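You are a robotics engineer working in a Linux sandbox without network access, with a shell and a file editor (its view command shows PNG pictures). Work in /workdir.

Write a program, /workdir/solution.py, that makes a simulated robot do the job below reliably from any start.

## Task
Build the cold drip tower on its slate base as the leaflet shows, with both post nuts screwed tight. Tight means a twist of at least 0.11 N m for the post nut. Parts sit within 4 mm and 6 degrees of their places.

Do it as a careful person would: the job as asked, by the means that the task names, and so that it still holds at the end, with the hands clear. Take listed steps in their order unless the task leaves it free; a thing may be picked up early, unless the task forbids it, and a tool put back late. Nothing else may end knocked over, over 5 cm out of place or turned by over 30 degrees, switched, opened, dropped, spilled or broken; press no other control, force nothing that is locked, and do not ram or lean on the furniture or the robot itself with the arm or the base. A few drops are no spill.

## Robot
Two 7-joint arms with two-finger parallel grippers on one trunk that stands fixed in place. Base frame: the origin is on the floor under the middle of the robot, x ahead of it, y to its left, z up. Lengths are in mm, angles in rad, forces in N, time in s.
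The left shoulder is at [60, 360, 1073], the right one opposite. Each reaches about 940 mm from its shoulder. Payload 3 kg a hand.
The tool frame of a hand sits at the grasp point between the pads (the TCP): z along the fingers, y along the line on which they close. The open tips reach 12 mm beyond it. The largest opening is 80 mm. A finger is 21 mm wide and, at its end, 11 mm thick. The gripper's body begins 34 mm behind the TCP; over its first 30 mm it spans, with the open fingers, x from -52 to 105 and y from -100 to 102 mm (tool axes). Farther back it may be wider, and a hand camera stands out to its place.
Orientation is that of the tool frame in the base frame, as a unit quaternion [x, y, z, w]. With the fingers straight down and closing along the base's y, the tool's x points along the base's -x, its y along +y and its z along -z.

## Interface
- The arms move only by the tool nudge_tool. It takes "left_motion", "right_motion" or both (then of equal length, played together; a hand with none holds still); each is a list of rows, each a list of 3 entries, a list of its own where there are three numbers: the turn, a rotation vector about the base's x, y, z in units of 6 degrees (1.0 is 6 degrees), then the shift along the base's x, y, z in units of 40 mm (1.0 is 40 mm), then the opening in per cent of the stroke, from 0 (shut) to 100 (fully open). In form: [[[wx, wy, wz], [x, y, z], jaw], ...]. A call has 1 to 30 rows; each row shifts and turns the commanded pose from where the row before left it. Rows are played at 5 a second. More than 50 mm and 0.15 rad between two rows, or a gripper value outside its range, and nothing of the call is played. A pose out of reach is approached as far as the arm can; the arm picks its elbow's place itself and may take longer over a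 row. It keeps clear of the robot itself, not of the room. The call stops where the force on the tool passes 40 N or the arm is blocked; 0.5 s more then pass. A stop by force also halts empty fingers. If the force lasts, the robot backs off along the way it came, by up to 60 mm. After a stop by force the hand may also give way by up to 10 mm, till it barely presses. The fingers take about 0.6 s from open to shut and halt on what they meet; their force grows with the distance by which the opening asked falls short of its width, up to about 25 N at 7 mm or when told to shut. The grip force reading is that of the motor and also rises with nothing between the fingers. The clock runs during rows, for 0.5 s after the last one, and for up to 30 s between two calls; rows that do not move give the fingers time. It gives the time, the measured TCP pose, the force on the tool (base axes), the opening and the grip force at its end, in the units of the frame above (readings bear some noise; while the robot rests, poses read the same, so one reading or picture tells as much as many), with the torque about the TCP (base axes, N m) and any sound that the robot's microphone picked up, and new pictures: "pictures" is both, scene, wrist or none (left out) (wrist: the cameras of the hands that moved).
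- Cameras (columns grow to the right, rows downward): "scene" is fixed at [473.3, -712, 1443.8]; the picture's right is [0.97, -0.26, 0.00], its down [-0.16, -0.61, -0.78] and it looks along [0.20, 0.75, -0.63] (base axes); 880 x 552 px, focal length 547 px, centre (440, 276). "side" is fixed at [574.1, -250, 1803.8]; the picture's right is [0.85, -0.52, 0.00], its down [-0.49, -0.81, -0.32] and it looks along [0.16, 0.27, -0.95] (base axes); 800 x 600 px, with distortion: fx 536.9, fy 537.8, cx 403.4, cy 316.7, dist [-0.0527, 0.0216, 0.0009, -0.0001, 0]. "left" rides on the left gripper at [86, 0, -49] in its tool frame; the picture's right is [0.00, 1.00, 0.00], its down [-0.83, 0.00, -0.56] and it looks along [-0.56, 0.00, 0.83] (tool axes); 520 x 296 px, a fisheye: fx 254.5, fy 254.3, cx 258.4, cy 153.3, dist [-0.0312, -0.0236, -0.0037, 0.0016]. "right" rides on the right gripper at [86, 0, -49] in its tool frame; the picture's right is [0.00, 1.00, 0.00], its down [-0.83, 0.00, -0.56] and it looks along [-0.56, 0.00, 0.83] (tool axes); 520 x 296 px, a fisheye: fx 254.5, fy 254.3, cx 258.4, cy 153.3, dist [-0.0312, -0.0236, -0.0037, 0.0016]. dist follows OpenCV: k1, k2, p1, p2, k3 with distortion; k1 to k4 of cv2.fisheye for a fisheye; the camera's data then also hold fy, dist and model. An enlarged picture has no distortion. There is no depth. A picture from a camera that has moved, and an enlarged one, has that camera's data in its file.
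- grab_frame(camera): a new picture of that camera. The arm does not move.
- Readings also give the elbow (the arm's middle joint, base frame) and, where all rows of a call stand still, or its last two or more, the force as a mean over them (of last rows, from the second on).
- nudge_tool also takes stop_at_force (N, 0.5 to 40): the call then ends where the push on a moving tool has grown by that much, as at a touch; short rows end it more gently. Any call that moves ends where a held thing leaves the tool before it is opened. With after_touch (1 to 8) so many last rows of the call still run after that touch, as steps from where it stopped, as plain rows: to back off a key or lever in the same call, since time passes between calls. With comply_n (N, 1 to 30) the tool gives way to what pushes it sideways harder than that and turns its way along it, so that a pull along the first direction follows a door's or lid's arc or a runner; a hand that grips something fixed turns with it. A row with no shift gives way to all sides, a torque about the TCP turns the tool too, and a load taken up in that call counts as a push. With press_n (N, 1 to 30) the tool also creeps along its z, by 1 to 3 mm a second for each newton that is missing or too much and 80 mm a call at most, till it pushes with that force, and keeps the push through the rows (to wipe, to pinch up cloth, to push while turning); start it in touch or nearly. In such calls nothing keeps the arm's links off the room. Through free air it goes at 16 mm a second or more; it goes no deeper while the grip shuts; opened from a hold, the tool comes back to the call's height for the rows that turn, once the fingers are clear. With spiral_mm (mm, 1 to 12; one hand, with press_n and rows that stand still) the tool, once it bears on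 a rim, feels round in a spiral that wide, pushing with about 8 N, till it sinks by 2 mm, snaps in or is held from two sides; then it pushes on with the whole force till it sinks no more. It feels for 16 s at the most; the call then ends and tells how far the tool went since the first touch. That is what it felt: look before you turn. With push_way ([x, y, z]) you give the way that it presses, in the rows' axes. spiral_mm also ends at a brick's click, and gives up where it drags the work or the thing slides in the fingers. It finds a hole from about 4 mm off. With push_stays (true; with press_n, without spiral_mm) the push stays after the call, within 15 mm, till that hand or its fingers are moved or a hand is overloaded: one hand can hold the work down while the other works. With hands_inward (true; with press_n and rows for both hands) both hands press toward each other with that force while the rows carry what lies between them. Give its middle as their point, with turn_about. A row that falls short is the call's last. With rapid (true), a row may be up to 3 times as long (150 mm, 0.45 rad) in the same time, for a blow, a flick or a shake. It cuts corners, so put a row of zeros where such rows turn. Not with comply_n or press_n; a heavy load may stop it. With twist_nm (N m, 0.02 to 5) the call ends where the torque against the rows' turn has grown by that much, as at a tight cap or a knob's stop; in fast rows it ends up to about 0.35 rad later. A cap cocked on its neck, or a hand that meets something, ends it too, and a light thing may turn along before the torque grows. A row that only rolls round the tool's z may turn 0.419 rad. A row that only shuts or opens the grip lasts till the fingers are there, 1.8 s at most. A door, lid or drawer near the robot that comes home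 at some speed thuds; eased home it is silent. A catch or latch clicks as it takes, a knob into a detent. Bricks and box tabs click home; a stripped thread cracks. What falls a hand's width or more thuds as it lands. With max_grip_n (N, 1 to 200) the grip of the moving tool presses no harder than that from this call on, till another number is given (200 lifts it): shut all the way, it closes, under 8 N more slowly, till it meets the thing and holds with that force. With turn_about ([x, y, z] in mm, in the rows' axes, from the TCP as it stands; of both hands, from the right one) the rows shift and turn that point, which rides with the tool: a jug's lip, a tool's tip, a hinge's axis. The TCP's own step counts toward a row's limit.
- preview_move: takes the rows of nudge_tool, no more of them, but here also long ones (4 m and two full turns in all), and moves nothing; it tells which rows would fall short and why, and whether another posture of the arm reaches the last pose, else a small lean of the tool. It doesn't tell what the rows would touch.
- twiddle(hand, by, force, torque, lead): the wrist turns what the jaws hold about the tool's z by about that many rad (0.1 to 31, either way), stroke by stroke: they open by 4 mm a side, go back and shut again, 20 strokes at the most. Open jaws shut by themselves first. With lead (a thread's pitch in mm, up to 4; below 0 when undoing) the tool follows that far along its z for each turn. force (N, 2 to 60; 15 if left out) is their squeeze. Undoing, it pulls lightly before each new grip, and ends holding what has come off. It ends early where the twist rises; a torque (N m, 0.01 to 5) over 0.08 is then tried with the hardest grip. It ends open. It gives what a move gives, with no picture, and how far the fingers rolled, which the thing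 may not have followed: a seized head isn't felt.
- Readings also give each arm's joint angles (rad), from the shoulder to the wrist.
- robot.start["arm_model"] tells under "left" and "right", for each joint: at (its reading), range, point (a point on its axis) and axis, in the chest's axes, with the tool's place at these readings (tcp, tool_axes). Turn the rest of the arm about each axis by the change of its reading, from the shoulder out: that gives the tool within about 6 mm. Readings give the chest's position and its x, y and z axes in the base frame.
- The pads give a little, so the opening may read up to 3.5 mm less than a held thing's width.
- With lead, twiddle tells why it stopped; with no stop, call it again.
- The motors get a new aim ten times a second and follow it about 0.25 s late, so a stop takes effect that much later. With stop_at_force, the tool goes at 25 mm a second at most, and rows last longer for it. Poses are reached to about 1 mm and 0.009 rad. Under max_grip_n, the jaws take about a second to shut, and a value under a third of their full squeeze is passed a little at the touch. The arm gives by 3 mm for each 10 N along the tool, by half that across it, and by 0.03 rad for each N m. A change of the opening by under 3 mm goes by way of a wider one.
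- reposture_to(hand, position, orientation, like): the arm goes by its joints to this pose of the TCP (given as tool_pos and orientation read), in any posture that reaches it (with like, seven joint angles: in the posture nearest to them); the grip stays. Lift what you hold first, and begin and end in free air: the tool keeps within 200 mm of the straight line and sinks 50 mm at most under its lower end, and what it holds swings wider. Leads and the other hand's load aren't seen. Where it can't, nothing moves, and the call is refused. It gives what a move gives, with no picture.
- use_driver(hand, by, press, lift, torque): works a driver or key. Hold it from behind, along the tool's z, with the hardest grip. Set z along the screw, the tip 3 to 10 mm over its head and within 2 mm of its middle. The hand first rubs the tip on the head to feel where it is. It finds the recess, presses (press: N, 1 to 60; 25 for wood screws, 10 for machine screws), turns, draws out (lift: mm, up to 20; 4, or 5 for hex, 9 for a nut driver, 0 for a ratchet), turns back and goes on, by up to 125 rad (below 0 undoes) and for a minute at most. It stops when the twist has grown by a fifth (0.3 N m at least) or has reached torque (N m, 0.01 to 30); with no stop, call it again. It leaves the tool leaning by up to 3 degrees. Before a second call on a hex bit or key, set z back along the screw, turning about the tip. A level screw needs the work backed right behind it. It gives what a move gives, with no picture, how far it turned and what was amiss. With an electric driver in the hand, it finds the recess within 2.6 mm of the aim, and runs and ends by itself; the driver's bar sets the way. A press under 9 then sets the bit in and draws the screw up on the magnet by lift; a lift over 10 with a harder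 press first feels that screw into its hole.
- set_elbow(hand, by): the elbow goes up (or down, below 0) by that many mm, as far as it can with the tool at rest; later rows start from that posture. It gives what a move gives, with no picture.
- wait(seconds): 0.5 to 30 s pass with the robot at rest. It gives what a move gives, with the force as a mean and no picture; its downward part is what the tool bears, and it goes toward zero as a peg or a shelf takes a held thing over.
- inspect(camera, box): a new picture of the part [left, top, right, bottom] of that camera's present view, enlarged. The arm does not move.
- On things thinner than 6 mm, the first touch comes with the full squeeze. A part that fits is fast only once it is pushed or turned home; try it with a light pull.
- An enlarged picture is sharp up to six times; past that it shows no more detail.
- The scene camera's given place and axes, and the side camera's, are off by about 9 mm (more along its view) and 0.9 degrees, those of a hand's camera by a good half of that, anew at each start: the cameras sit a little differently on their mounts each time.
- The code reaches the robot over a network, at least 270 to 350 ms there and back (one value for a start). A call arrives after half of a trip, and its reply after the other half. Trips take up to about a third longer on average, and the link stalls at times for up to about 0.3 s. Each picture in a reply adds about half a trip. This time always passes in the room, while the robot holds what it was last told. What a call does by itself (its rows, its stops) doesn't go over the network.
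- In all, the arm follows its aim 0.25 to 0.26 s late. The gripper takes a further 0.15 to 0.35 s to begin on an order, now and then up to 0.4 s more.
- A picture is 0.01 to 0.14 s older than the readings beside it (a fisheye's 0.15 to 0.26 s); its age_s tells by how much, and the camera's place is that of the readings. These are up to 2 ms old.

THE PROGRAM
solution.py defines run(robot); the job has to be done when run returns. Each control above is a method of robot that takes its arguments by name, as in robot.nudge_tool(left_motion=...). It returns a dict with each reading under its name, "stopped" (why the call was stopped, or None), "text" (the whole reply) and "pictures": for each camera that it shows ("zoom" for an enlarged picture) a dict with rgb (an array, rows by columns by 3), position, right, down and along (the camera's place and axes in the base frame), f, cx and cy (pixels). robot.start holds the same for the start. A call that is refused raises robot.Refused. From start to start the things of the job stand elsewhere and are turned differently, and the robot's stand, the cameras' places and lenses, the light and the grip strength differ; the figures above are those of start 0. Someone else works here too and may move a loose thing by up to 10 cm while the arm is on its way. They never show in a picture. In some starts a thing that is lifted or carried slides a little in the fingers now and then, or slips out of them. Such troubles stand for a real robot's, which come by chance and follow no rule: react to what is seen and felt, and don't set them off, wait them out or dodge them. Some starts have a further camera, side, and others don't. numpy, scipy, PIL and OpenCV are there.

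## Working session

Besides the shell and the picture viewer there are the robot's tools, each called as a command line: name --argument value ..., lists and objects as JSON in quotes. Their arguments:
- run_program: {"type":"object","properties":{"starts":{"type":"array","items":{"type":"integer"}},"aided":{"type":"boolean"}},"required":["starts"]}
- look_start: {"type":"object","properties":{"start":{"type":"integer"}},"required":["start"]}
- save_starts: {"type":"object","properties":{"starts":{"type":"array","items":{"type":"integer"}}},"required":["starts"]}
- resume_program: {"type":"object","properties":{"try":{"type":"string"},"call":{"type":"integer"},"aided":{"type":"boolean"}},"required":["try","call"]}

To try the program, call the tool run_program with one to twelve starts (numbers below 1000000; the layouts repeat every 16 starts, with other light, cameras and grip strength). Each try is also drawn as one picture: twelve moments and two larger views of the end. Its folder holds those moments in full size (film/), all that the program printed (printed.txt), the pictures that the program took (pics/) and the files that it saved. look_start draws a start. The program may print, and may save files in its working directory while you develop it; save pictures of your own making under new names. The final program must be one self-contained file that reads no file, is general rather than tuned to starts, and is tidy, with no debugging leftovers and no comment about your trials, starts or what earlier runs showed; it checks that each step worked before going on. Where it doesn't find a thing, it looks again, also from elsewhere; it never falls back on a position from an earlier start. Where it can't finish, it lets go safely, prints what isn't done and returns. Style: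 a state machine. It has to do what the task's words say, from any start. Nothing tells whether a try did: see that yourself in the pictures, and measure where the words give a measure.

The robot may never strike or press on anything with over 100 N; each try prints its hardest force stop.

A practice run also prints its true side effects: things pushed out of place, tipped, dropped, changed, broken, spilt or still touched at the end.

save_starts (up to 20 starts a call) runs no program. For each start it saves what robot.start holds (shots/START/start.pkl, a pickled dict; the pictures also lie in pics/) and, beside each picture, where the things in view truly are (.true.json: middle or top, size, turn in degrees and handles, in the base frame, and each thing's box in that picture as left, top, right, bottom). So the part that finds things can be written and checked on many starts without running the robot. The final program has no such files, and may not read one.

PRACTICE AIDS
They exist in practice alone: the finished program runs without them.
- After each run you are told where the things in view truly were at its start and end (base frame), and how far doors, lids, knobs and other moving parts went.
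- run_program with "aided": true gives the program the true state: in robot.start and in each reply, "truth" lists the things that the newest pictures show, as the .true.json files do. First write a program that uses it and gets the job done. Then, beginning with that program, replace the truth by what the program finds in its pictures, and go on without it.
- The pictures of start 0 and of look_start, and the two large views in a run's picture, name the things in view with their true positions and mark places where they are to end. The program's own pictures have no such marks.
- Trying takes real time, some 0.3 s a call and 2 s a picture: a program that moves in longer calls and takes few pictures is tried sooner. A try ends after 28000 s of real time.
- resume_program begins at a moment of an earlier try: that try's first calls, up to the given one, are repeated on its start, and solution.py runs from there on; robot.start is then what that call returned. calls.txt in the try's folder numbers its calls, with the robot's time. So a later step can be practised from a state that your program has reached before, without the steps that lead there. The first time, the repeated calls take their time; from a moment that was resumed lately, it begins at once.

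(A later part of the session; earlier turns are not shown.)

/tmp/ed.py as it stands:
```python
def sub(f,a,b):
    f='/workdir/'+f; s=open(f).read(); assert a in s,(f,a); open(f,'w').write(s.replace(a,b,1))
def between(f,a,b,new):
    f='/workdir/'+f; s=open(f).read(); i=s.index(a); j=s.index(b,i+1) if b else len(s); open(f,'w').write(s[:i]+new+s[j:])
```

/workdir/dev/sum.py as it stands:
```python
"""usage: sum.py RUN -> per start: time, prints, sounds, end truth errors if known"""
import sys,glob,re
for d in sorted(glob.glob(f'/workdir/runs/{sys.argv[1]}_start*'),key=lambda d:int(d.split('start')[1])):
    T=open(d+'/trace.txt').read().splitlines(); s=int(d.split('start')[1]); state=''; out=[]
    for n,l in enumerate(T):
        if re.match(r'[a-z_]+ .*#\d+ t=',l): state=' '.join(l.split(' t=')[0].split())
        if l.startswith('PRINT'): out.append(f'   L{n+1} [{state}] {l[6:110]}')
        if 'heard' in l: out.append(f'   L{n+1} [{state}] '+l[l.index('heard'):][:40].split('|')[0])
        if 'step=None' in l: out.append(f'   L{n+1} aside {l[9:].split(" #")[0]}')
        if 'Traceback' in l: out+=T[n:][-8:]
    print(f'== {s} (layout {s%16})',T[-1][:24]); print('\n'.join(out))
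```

run_program --starts '[16,17,18,19,20,21,22,23]' --aided true

```text
start 16: the program ran to its end; ended at 1410 s after 533 calls; force stops 0; side effects: none; picture: runs/022_start16/film.png
truly, at the start (base frame, mm): dark post middle [825.0, 335.0, 831.0], turned -90.0 degrees; pale post middle [745.0, 335.0, 819.0], turned -90.0 degrees; tower shelf middle [825.0, 135.0, 763.0], turned -90.0 degrees; dark post middle [825.0, -315.0, 831.0], turned -90.0 degrees; pale post middle [745.0, -315.0, 819.0], turned -90.0 degrees; tower shelf middle [825.0, -115.0, 763.0], turned -90.0 degrees; amber carafe middle [588.0, 195.0, 787.0], turned 41.0 degrees; carafe funnel middle [541.0, 32.0, 756.0], turned 147.0 degrees; brew glass middle [580.0, 347.0, 783.0], turned -55.0 degrees; coffee basket middle [689.0, 366.0, 772.0], turned 171.0 degrees; copper spreader middle [665.0, -293.0, 759.0], turned 70.0 degrees; blue water tank middle [710.0, -155.0, 793.0], turned -90.0 degrees; tank lid middle [571.0, -304.0, 757.0], turned 64.0 degrees; drip needle middle [605.0, -231.0, 799.0], turned -90.0 degrees; post nut middle [870.0, 404.0, 750.0], turned 98.0 degrees; post nut middle [890.0, -345.0, 758.0], turned 50.0 degrees
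truly, at the end (base frame, mm): dark post middle [665.0, 83.0, 837.0], turned -111.0 degrees; pale post middle [833.0, 131.0, 769.0], turned -108.0 degrees; tower shelf middle [666.0, 9.0, 901.0], turned -90.0 degrees; dark post middle [665.0, -64.0, 837.0], turned -57.0 degrees; pale post middle [761.0, -76.0, 767.0], turned -34.0 degrees; tower shelf middle [809.0, 45.0, 776.0], turned -71.0 degrees; amber carafe middle [665.0, 11.0, 817.0], turned 41.0 degrees; carafe funnel middle [665.0, 10.0, 857.0], turned 179.0 degrees; brew glass middle [666.0, 9.0, 921.0], turned -51.0 degrees; coffee basket middle [666.0, 9.0, 942.0], turned 173.0 degrees; copper spreader middle [666.0, 9.0, 970.0], turned -9.0 degrees; blue water tank middle [710.0, -156.0, 793.0], turned -89.0 degrees; tank lid middle [571.0, -304.0, 757.0], turned 64.0 degrees; drip needle middle [605.0, -231.0, 799.0], turned -90.0 degrees; post nut middle [806.0, -40.0, 758.0], turned 82.0 degrees; post nut middle [771.0, 109.0, 778.0], turned 83.0 degrees
verify: the nut is not seen in its place
screw: the fingers closed to 0.0 mm on the nut
not done: nut, tank, lid, needle

start 17: the program ran to its end; ended at 1380 s after 502 calls; force stops 0; side effects: tower nut on the floor; picture: runs/022_start17/film.png
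truly, at the start (base frame, mm): dark post middle [825.0, 385.0, 831.0], turned -90.0 degrees; pale post middle [745.0, 385.0, 819.0], turned -90.0 degrees; tower shelf middle [825.0, 185.0, 763.0], turned -90.0 degrees; dark post middle [825.0, -265.0, 831.0], turned -90.0 degrees; pale post middle [745.0, -265.0, 819.0], turned -90.0 degrees; tower shelf middle [825.0, -65.0, 763.0], turned -90.0 degrees; amber carafe middle [539.0, 173.0, 787.0], turned -139.0 degrees; carafe funnel middle [597.0, 363.0, 756.0], turned -21.0 degrees; brew glass middle [546.0, 35.0, 783.0], turned -148.0 degrees; coffee basket middle [908.0, 322.0, 772.0], turned 137.0 degrees; copper spreader middle [686.0, -265.0, 759.0], turned -64.0 degrees; blue water tank middle [710.0, -105.0, 793.0], turned -90.0 degrees; tank lid middle [542.0, -208.0, 757.0], turned -73.0 degrees; drip needle middle [605.0, -181.0, 799.0], turned -90.0 degrees; post nut middle [716.0, 286.0, 758.0], turned -129.0 degrees; post nut middle [619.0, -264.0, 758.0], turned -90.0 degrees
truly, at the end (base frame, mm): dark post middle [666.0, 134.0, 837.0], turned -115.0 degrees; pale post middle [666.0, 135.0, 977.0], turned 149.0 degrees; tower shelf middle [665.0, 60.0, 901.0], turned -91.0 degrees; dark post middle [664.0, -13.0, 837.0], turned -56.0 degrees; pale post middle [651.0, -11.0, 978.0], turned -88.0 degrees; tower shelf middle [653.0, 63.0, 1030.0], turned -100.0 degrees; amber carafe middle [665.0, 60.0, 817.0], turned -139.0 degrees; carafe funnel middle [666.0, 60.0, 857.0], turned -21.0 degrees; brew glass middle [665.0, 60.0, 921.0], turned 179.0 degrees; coffee basket middle [666.0, 61.0, 942.0], turned 31.0 degrees; copper spreader middle [665.0, 60.0, 970.0], turned -169.0 degrees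; blue water tank middle [709.0, -104.0, 793.0], turned -90.0 degrees; tank lid middle [542.0, -208.0, 757.0], turned -73.0 degrees; drip needle middle [605.0, -181.0, 799.0], turned -90.0 degrees; post nut middle [666.0, 136.0, 1044.0], turned 148.0 degrees; post nut middle [-719.0, -328.0, 10.0], turned 65.0 degrees
verify: the nut is not seen in its place
not done: nut, tank, lid, needle

start 18: the program ran to its end; ended at 1520 s after 660 calls; force stops 0; side effects: none; picture: runs/022_start18/film.png
truly, at the start (base frame, mm): dark post middle [825.0, 285.0, 831.0], turned -90.0 degrees; pale post middle [745.0, 285.0, 819.0], turned -90.0 degrees; tower shelf middle [825.0, 85.0, 763.0], turned -90.0 degrees; dark post middle [825.0, -365.0, 831.0], turned -90.0 degrees; pale post middle [745.0, -365.0, 819.0], turned -90.0 degrees; tower shelf middle [825.0, -165.0, 763.0], turned -90.0 degrees; amber carafe middle [611.0, 124.0, 787.0], turned 102.0 degrees; carafe funnel middle [561.0, 269.0, 756.0], turned -58.0 degrees; brew glass middle [910.0, -87.0, 783.0], turned 87.0 degrees; coffee basket middle [720.0, 198.0, 772.0], turned -178.0 degrees; copper spreader middle [606.0, -366.0, 759.0], turned -92.0 degrees; blue water tank middle [554.0, -124.0, 793.0], turned -173.0 degrees; tank lid middle [701.0, -292.0, 757.0], turned 158.0 degrees; drip needle middle [605.0, -281.0, 799.0], turned -90.0 degrees; post nut middle [653.0, 336.0, 758.0], turned 50.0 degrees; post nut middle [534.0, -222.0, 758.0], turned 146.0 degrees
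truly, at the end (base frame, mm): dark post middle [665.0, 36.0, 837.0], turned 12.0 degrees; pale post middle [840.0, -164.0, 770.0], turned 73.0 degrees; tower shelf middle [902.0, -98.0, 776.0], turned 81.0 degrees; dark post middle [665.0, -112.0, 837.0], turned -123.0 degrees; pale post middle [794.0, -135.0, 759.0], turned 80.0 degrees; tower shelf middle [665.0, -38.0, 901.0], turned -90.0 degrees; amber carafe middle [665.0, -38.0, 817.0], turned 66.0 degrees; carafe funnel middle [665.0, -38.0, 857.0], turned -57.0 degrees; brew glass middle [827.0, -88.0, 773.0], turned 99.0 degrees; coffee basket middle [882.0, -36.0, 771.0], turned -99.0 degrees; copper spreader middle [818.0, 14.0, 760.0], turned -15.0 degrees; blue water tank middle [554.0, -124.0, 793.0], turned -174.0 degrees; tank lid middle [701.0, -292.0, 757.0], turned 158.0 degrees; drip needle middle [605.0, -281.0, 799.0], turned -82.0 degrees; post nut middle [905.0, -175.0, 780.0], turned 114.0 degrees; post nut middle [592.0, -112.0, 761.0], turned 0.0 degrees
approach: the carafe is not where it was
verify: the nut is not seen in its place
screw: the fingers closed to 0.2 mm on the nut
seek: there is no place to look from
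survey: there is no place to look from
survey: there is no place to look from
not done: nut, tank, lid, needle

start 19: the program ran to its end; ended at 1316 s after 513 calls; force stops 0; side effects: tower high on the floor; tower shelf on the floor; tower nut on the floor; tower high on the floor; tower basket on the floor; picture: runs/022_start19/film.png
truly, at the start (base frame, mm): dark post middle [825.0, 335.0, 831.0], turned -90.0 degrees; pale post middle [745.0, 335.0, 819.0], turned -90.0 degrees; tower shelf middle [825.0, 135.0, 763.0], turned -90.0 degrees; dark post middle [825.0, -315.0, 831.0], turned -90.0 degrees; pale post middle [745.0, -315.0, 819.0], turned -90.0 degrees; tower shelf middle [825.0, -115.0, 763.0], turned -90.0 degrees; amber carafe middle [635.0, 187.0, 787.0], turned 169.0 degrees; carafe funnel middle [574.0, 362.0, 756.0], turned -73.0 degrees; brew glass middle [710.0, 175.0, 783.0], turned -90.0 degrees; coffee basket middle [674.0, 275.0, 772.0], turned -180.0 degrees; copper spreader middle [746.0, -234.0, 759.0], turned 81.0 degrees; blue water tank middle [897.0, -307.0, 793.0], turned 94.0 degrees; tank lid middle [564.0, -45.0, 757.0], turned 91.0 degrees; drip needle middle [605.0, -231.0, 799.0], turned -90.0 degrees; post nut middle [668.0, 375.0, 758.0], turned 110.0 degrees; post nut middle [537.0, -163.0, 758.0], turned 178.0 degrees
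truly, at the end (base frame, mm): dark post middle [670.0, 83.0, 837.0], turned 120.0 degrees; pale post middle [497.0, -159.0, 78.0], turned -133.0 degrees; tower shelf middle [430.0, -153.0, 17.0], turned 176.0 degrees; dark post middle [667.0, -65.0, 837.0], turned -85.0 degrees; pale post middle [-474.0, -242.0, 11.0], turned 171.0 degrees; tower shelf middle [669.0, 10.0, 901.0], turned -91.0 degrees; amber carafe middle [668.0, 9.0, 817.0], turned 110.0 degrees; carafe funnel middle [669.0, 9.0, 857.0], turned -74.0 degrees; brew glass middle [103.0, 148.0, 70.0], turned 7.0 degrees; coffee basket middle [38.0, 368.0, 24.0], turned 49.0 degrees; copper spreader middle [862.0, 152.0, 759.0], turned -150.0 degrees; blue water tank middle [897.0, -307.0, 793.0], turned 94.0 degrees; tank lid middle [555.0, -55.0, 757.0], turned 81.0 degrees; drip needle middle [605.0, -231.0, 799.0], turned -90.0 degrees; post nut middle [505.0, -159.0, 11.0], turned 26.0 degrees; post nut middle [737.0, -68.0, 761.0], turned -54.0 degrees
verify: the nut is not seen in its place
screw: the fingers closed to 0.1 mm on the nut
seek: there is no place to look from
survey: there is no place to look from
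survey: there is no place to look from
not done: nut, tank, lid, needle

start 20: the program ran to its end; ended at 1291 s after 498 calls; force stops 0; side effects: tower high on the floor; tower nut on the floor; tower high on the floor; tower shelf on the floor; tower brewer on the floor; tower basket on the floor; picture: runs/022_start20/film.png
truly, at the start (base frame, mm): dark post middle [825.0, 335.0, 831.0], turned -90.0 degrees; pale post middle [745.0, 335.0, 819.0], turned -90.0 degrees; tower shelf middle [825.0, 135.0, 763.0], turned -90.0 degrees; dark post middle [825.0, -315.0, 831.0], turned -90.0 degrees; pale post middle [745.0, -315.0, 819.0], turned -90.0 degrees; tower shelf middle [825.0, -115.0, 763.0], turned -90.0 degrees; amber carafe middle [554.0, 60.0, 787.0], turned -94.0 degrees; carafe funnel middle [565.0, 304.0, 756.0], turned 64.0 degrees; brew glass middle [636.0, 172.0, 783.0], turned 66.0 degrees; coffee basket middle [831.0, 402.0, 769.0], turned 85.0 degrees; copper spreader middle [680.0, -274.0, 759.0], turned 2.0 degrees; blue water tank middle [574.0, -293.0, 793.0], turned 104.0 degrees; tank lid middle [558.0, -170.0, 757.0], turned -161.0 degrees; drip needle middle [605.0, -231.0, 799.0], turned -90.0 degrees; post nut middle [699.0, 239.0, 758.0], turned 62.0 degrees; post nut middle [703.0, -354.0, 758.0], turned -27.0 degrees
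truly, at the end (base frame, mm): dark post middle [667.0, 92.0, 837.0], turned 166.0 degrees; pale post middle [346.0, 16.0, 22.0], turned -133.0 degrees; tower shelf middle [667.0, 18.0, 901.0], turned -90.0 degrees; dark post middle [667.0, -56.0, 837.0], turned 129.0 degrees; pale post middle [331.0, 51.0, 11.0], turned 55.0 degrees; tower shelf middle [351.0, -74.0, 28.0], turned -122.0 degrees; amber carafe middle [666.0, 18.0, 817.0], turned -112.0 degrees; carafe funnel middle [666.0, 18.0, 857.0], turned 82.0 degrees; brew glass middle [56.0, -524.0, 35.0], turned -7.0 degrees; coffee basket middle [341.0, 92.0, 24.0], turned -151.0 degrees; copper spreader middle [951.0, -42.0, 759.0], turned -150.0 degrees; blue water tank middle [574.0, -293.0, 793.0], turned 104.0 degrees; tank lid middle [557.0, -170.0, 757.0], turned -161.0 degrees; drip needle middle [605.0, -231.0, 799.0], turned -90.0 degrees; post nut middle [402.0, -19.0, 32.0], turned 40.0 degrees; post nut middle [742.0, 66.0, 758.0], turned -130.0 degrees
verify: the nut is not seen in its place
screw: the fingers closed to 0.0 mm on the nut
seek: there is no place to look from
not done: nut, tank, lid, needle

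start 21: the program ran to its end; ended at 1143 s after 471 calls; force stops 0; side effects: none; picture: runs/022_start21/film.png
truly, at the start (base frame, mm): dark post middle [825.0, 285.0, 831.0], turned -90.0 degrees; pale post middle [745.0, 285.0, 819.0], turned -90.0 degrees; tower shelf middle [825.0, 85.0, 763.0], turned -90.0 degrees; dark post middle [825.0, -365.0, 831.0], turned -90.0 degrees; pale post middle [745.0, -365.0, 819.0], turned -90.0 degrees; tower shelf middle [825.0, -165.0, 763.0], turned -90.0 degrees; amber carafe middle [630.0, 178.0, 787.0], turned -60.0 degrees; carafe funnel middle [749.0, 197.0, 756.0], turned 81.0 degrees; brew glass middle [909.0, 272.0, 783.0], turned -131.0 degrees; coffee basket middle [539.0, -53.0, 772.0], turned -22.0 degrees; copper spreader middle [669.0, -385.0, 759.0], turned -123.0 degrees; blue water tank middle [742.0, -249.0, 793.0], turned -120.0 degrees; tank lid middle [591.0, -212.0, 757.0], turned 115.0 degrees; drip needle middle [605.0, -281.0, 799.0], turned -90.0 degrees; post nut middle [608.0, 268.0, 758.0], turned -55.0 degrees; post nut middle [831.0, -418.0, 758.0], turned 147.0 degrees
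truly, at the end (base frame, mm): dark post middle [665.0, 34.0, 837.0], turned -112.0 degrees; pale post middle [666.0, 26.0, 975.0], turned -131.0 degrees; tower shelf middle [688.0, -45.0, 1027.0], turned -89.0 degrees; dark post middle [665.0, -114.0, 837.0], turned -58.0 degrees; pale post middle [678.0, -117.0, 978.0], turned -70.0 degrees; tower shelf middle [665.0, -40.0, 901.0], turned -90.0 degrees; amber carafe middle [664.0, -40.0, 817.0], turned -65.0 degrees; carafe funnel middle [665.0, -40.0, 857.0], turned 34.0 degrees; brew glass middle [664.0, -40.0, 921.0], turned 164.0 degrees; coffee basket middle [663.0, -40.0, 942.0], turned -38.0 degrees; copper spreader middle [663.0, -40.0, 970.0], turned -172.0 degrees; blue water tank middle [742.0, -249.0, 793.0], turned -120.0 degrees; tank lid middle [591.0, -212.0, 757.0], turned 115.0 degrees; drip needle middle [605.0, -281.0, 799.0], turned -90.0 degrees; post nut middle [693.0, 30.0, 1036.0], turned -117.0 degrees; post nut middle [756.0, -101.0, 758.0], turned 98.0 degrees
verify: the dark post is not seen in its place
approach: the funnel is not where it was
verify: the nut is not seen in its place
screw: the fingers closed to 0.1 mm on the nut
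not done: nut, tank, lid, needle

start 22: the program ran to its end; ended at 2438 s after 1126 calls; force stops 0; side effects: none; picture: runs/022_start22/film.png
truly, at the start (base frame, mm): dark post middle [825.0, 235.0, 831.0], turned -90.0 degrees; pale post middle [745.0, 235.0, 819.0], turned -90.0 degrees; tower shelf middle [825.0, 35.0, 763.0], turned -90.0 degrees; dark post middle [825.0, -415.0, 831.0], turned -90.0 degrees; pale post middle [745.0, -415.0, 819.0], turned -90.0 degrees; tower shelf middle [825.0, -215.0, 763.0], turned -90.0 degrees; amber carafe middle [582.0, 282.0, 787.0], turned 90.0 degrees; carafe funnel middle [572.0, 165.0, 756.0], turned -57.0 degrees; brew glass middle [800.0, 184.0, 783.0], turned -175.0 degrees; coffee basket middle [682.0, 112.0, 772.0], turned 168.0 degrees; copper spreader middle [542.0, -381.0, 759.0], turned -41.0 degrees; blue water tank middle [753.0, -245.0, 793.0], turned -177.0 degrees; tank lid middle [543.0, -238.0, 757.0], turned -95.0 degrees; drip needle middle [605.0, -331.0, 799.0], turned -90.0 degrees; post nut middle [877.0, 213.0, 758.0], turned -27.0 degrees; post nut middle [910.0, -347.0, 758.0], turned 172.0 degrees
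truly, at the end (base frame, mm): dark post middle [665.0, -16.0, 837.0], turned -116.0 degrees; pale post middle [665.0, -16.0, 977.0], turned -136.0 degrees; tower shelf middle [664.0, -90.0, 1029.0], turned -90.0 degrees; dark post middle [664.0, -163.0, 837.0], turned -56.0 degrees; pale post middle [665.0, -163.0, 977.0], turned -89.0 degrees; tower shelf middle [665.0, -89.0, 901.0], turned -91.0 degrees; amber carafe middle [665.0, -90.0, 817.0], turned 93.0 degrees; carafe funnel middle [665.0, -90.0, 857.0], turned -33.0 degrees; brew glass middle [664.0, -88.0, 921.0], turned -140.0 degrees; coffee basket middle [664.0, -88.0, 942.0], turned 175.0 degrees; copper spreader middle [664.0, -88.0, 970.0], turned -79.0 degrees; blue water tank middle [753.0, -246.0, 793.0], turned -178.0 degrees; tank lid middle [543.0, -238.0, 757.0], turned -95.0 degrees; drip needle middle [604.0, -331.0, 799.0], turned -90.0 degrees; post nut middle [665.0, -16.0, 1044.0], turned -131.0 degrees; post nut middle [908.0, -348.0, 758.0], turned -176.0 degrees
verify: the nut is not seen in its place
insert: the nut does not enter its seat
insert: the nut does not enter its seat
insert: the nut does not enter its seat
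insert: the nut does not enter its seat
insert: the nut does not enter its seat
insert: the nut does not enter its seat
insert: the nut does not enter its seat
insert: the nut does not enter its seat
insert: the nut does not enter its seat
insert: the nut does not enter its seat
insert: the nut does not enter its seat
insert: the nut does not enter its seat
insert: the nut does not enter its seat
insert: the nut does not enter its seat
insert: the nut does not enter its seat
not done: nut, nut, tank, lid, needle

start 23: the program ran to its end; ended at 1416 s after 534 calls; force stops 0; side effects: none; picture: runs/022_start23/film.png
truly, at the start (base frame, mm): dark post middle [825.0, 335.0, 831.0], turned -90.0 degrees; pale post middle [745.0, 335.0, 819.0], turned -90.0 degrees; tower shelf middle [825.0, 135.0, 763.0], turned -90.0 degrees; dark post middle [825.0, -315.0, 831.0], turned -90.0 degrees; pale post middle [745.0, -315.0, 819.0], turned -90.0 degrees; tower shelf middle [825.0, -115.0, 763.0], turned -90.0 degrees; amber carafe middle [726.0, 261.0, 787.0], turned -41.0 degrees; carafe funnel middle [588.0, 306.0, 756.0], turned 140.0 degrees; brew glass middle [710.0, 175.0, 783.0], turned -90.0 degrees; coffee basket middle [903.0, 116.0, 772.0], turned 77.0 degrees; copper spreader middle [912.0, -285.0, 759.0], turned 34.0 degrees; blue water tank middle [563.0, -88.0, 793.0], turned -170.0 degrees; tank lid middle [570.0, -293.0, 757.0], turned 11.0 degrees; drip needle middle [605.0, -231.0, 799.0], turned -90.0 degrees; post nut middle [605.0, 409.0, 753.0], turned -156.0 degrees; post nut middle [632.0, -147.0, 758.0], turned -14.0 degrees
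truly, at the end (base frame, mm): dark post middle [665.0, 84.0, 837.0], turned -115.0 degrees; pale post middle [664.0, 85.0, 977.0], turned -147.0 degrees; tower shelf middle [653.0, 13.0, 1030.0], turned -98.0 degrees; dark post middle [664.0, -64.0, 837.0], turned -68.0 degrees; pale post middle [653.0, -62.0, 978.0], turned -87.0 degrees; tower shelf middle [665.0, 10.0, 901.0], turned -91.0 degrees; amber carafe middle [665.0, 10.0, 817.0], turned -121.0 degrees; carafe funnel middle [665.0, 11.0, 857.0], turned 140.0 degrees; brew glass middle [665.0, 10.0, 921.0], turned -59.0 degrees; coffee basket middle [665.0, 9.0, 942.0], turned 106.0 degrees; copper spreader middle [665.0, 9.0, 970.0], turned 105.0 degrees; blue water tank middle [563.0, -88.0, 793.0], turned -170.0 degrees; tank lid middle [570.0, -293.0, 757.0], turned 11.0 degrees; drip needle middle [605.0, -231.0, 799.0], turned -91.0 degrees; post nut middle [605.0, 409.0, 753.0], turned -156.0 degrees; post nut middle [663.0, 86.0, 1044.0], turned -140.0 degrees
approach: the basket is not where it was
approach: the hand met something over the nut
not done: nut, tank, lid, needle
```

```bash
cd /workdir; python3 dev/sum.py 022
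```

```text
== 16 (layout 0) END 533 1409.6 253.34979
   L476 [verify nut #437] verify: the nut is not seen in its place
   L490 [screw nut #450] heard: thud 
   L492 [screw nut #450] screw: the fingers closed to 0.0 mm on the nut
   L511 [survey #470] heard: thud, thud, thud, thud
   L526 [finish #532] not done: nut, tank, lid, needle
== 17 (layout 1) END 502 1379.5 244.42894
   L450 [verify nut #411] verify: the nut is not seen in its place
   L464 [survey #423] heard: thud
   L479 [finish #501] not done: nut, tank, lid, needle
== 18 (layout 2) END 660 1519.4 211.71237
   L21 aside glass
   L50 [approach carafe #104] approach: the carafe is not where it was
   L498 [screw nut #489] heard: thud
   L580 [verify nut #569] verify: the nut is not seen in its place
   L594 [screw nut #582] heard: thud
   L595 [screw nut #582] screw: the fingers closed to 0.2 mm on the nut
   L600 [recheck nut #588] heard: thud, thud
   L605 [seek nut #593] seek: there is no place to look from
   L613 [survey #599] survey: there is no place to look from
   L620 [survey #630] survey: there is no place to look from
   L626 [finish #659] not done: nut, tank, lid, needle
== 19 (layout 3) END 513 1315.6 192.04343
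   L454 [verify nut #424] verify: the nut is not seen in its place
   L468 [screw nut #437] heard: thud 
   L470 [screw nut #437] screw: the fingers closed to 0.1 mm on the nut
   L476 [recheck nut #443] heard: thud, thud, thud, thud 
   L477 [recheck nut #443] heard: thud, thud
   L482 [seek nut #447] seek: there is no place to look from
   L490 [survey #453] survey: there is no place to look from
   L498 [survey #482] survey: there is no place to look from
   L505 [finish #511] not done: nut, tank, lid, needle
== 20 (layout 4) END 498 1291.2 255.82955
   L464 [verify nut #430] verify: the nut is not seen in its place
   L478 [screw nut #442] heard: thud 
   L480 [screw nut #442] screw: the fingers closed to 0.0 mm on the nut
   L486 [recheck nut #448] heard: thud, thud, thud, thud 
   L499 [seek nut #457] seek: there is no place to look from
   L512 [finish #496] not done: nut, tank, lid, needle
== 21 (layout 5) END 471 1142.5 184.13592
   L71 [verify dark post #112] verify: the dark post is not seen in its place
   L108 [approach funnel #141] approach: the funnel is not where it was
   L477 [verify nut #444] verify: the nut is not seen in its place
   L492 [screw nut #456] heard: thud 
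   L493 [screw nut #456] screw: the fingers closed to 0.1 mm on the nut
   L506 [finish #470] not done: nut, tank, lid, needle
== 22 (layout 6) END 1126 2437.9 340.3871
   L441 [verify nut #402] verify: the nut is not seen in its place
   L529 [insert nut #540] insert: the nut does not enter its seat
   L579 [insert nut #571] insert: the nut does not enter its seat
   L629 [insert nut #601] insert: the nut does not enter its seat
   L707 [insert nut #653] insert: the nut does not enter its seat
   L757 [insert nut #687] insert: the nut does not enter its seat
   L807 [insert nut #717] insert: the nut does not enter its seat
   L885 [insert nut #770] insert: the nut does not enter its seat
   L935 [insert nut #801] insert: the nut does not enter its seat
   L987 [insert nut #834] insert: the nut does not enter its seat
   L1064 [insert nut #892] insert: the nut does not enter its seat
   L1114 [insert nut #925] insert: the nut does not enter its seat
   L1164 [insert nut #955] insert: the nut does not enter its seat
   L1240 [insert nut #1013] insert: the nut does not enter its seat
   L1290 [insert nut #1044] insert: the nut does not enter its seat
   L1341 [insert nut #1079] insert: the nut does not enter its seat
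   L1361 [finish #1124] not done: nut, nut, tank, lid, needle
== 23 (layout 7) END 534 1415.5 240.33194
   L42 aside basket
   L45 [approach basket #176] approach: the basket is not where it was
   L381 [approach nut #422] approach: the hand met something over the nut
   L489 [finish #533] not done: nut, tank, lid, needle
```

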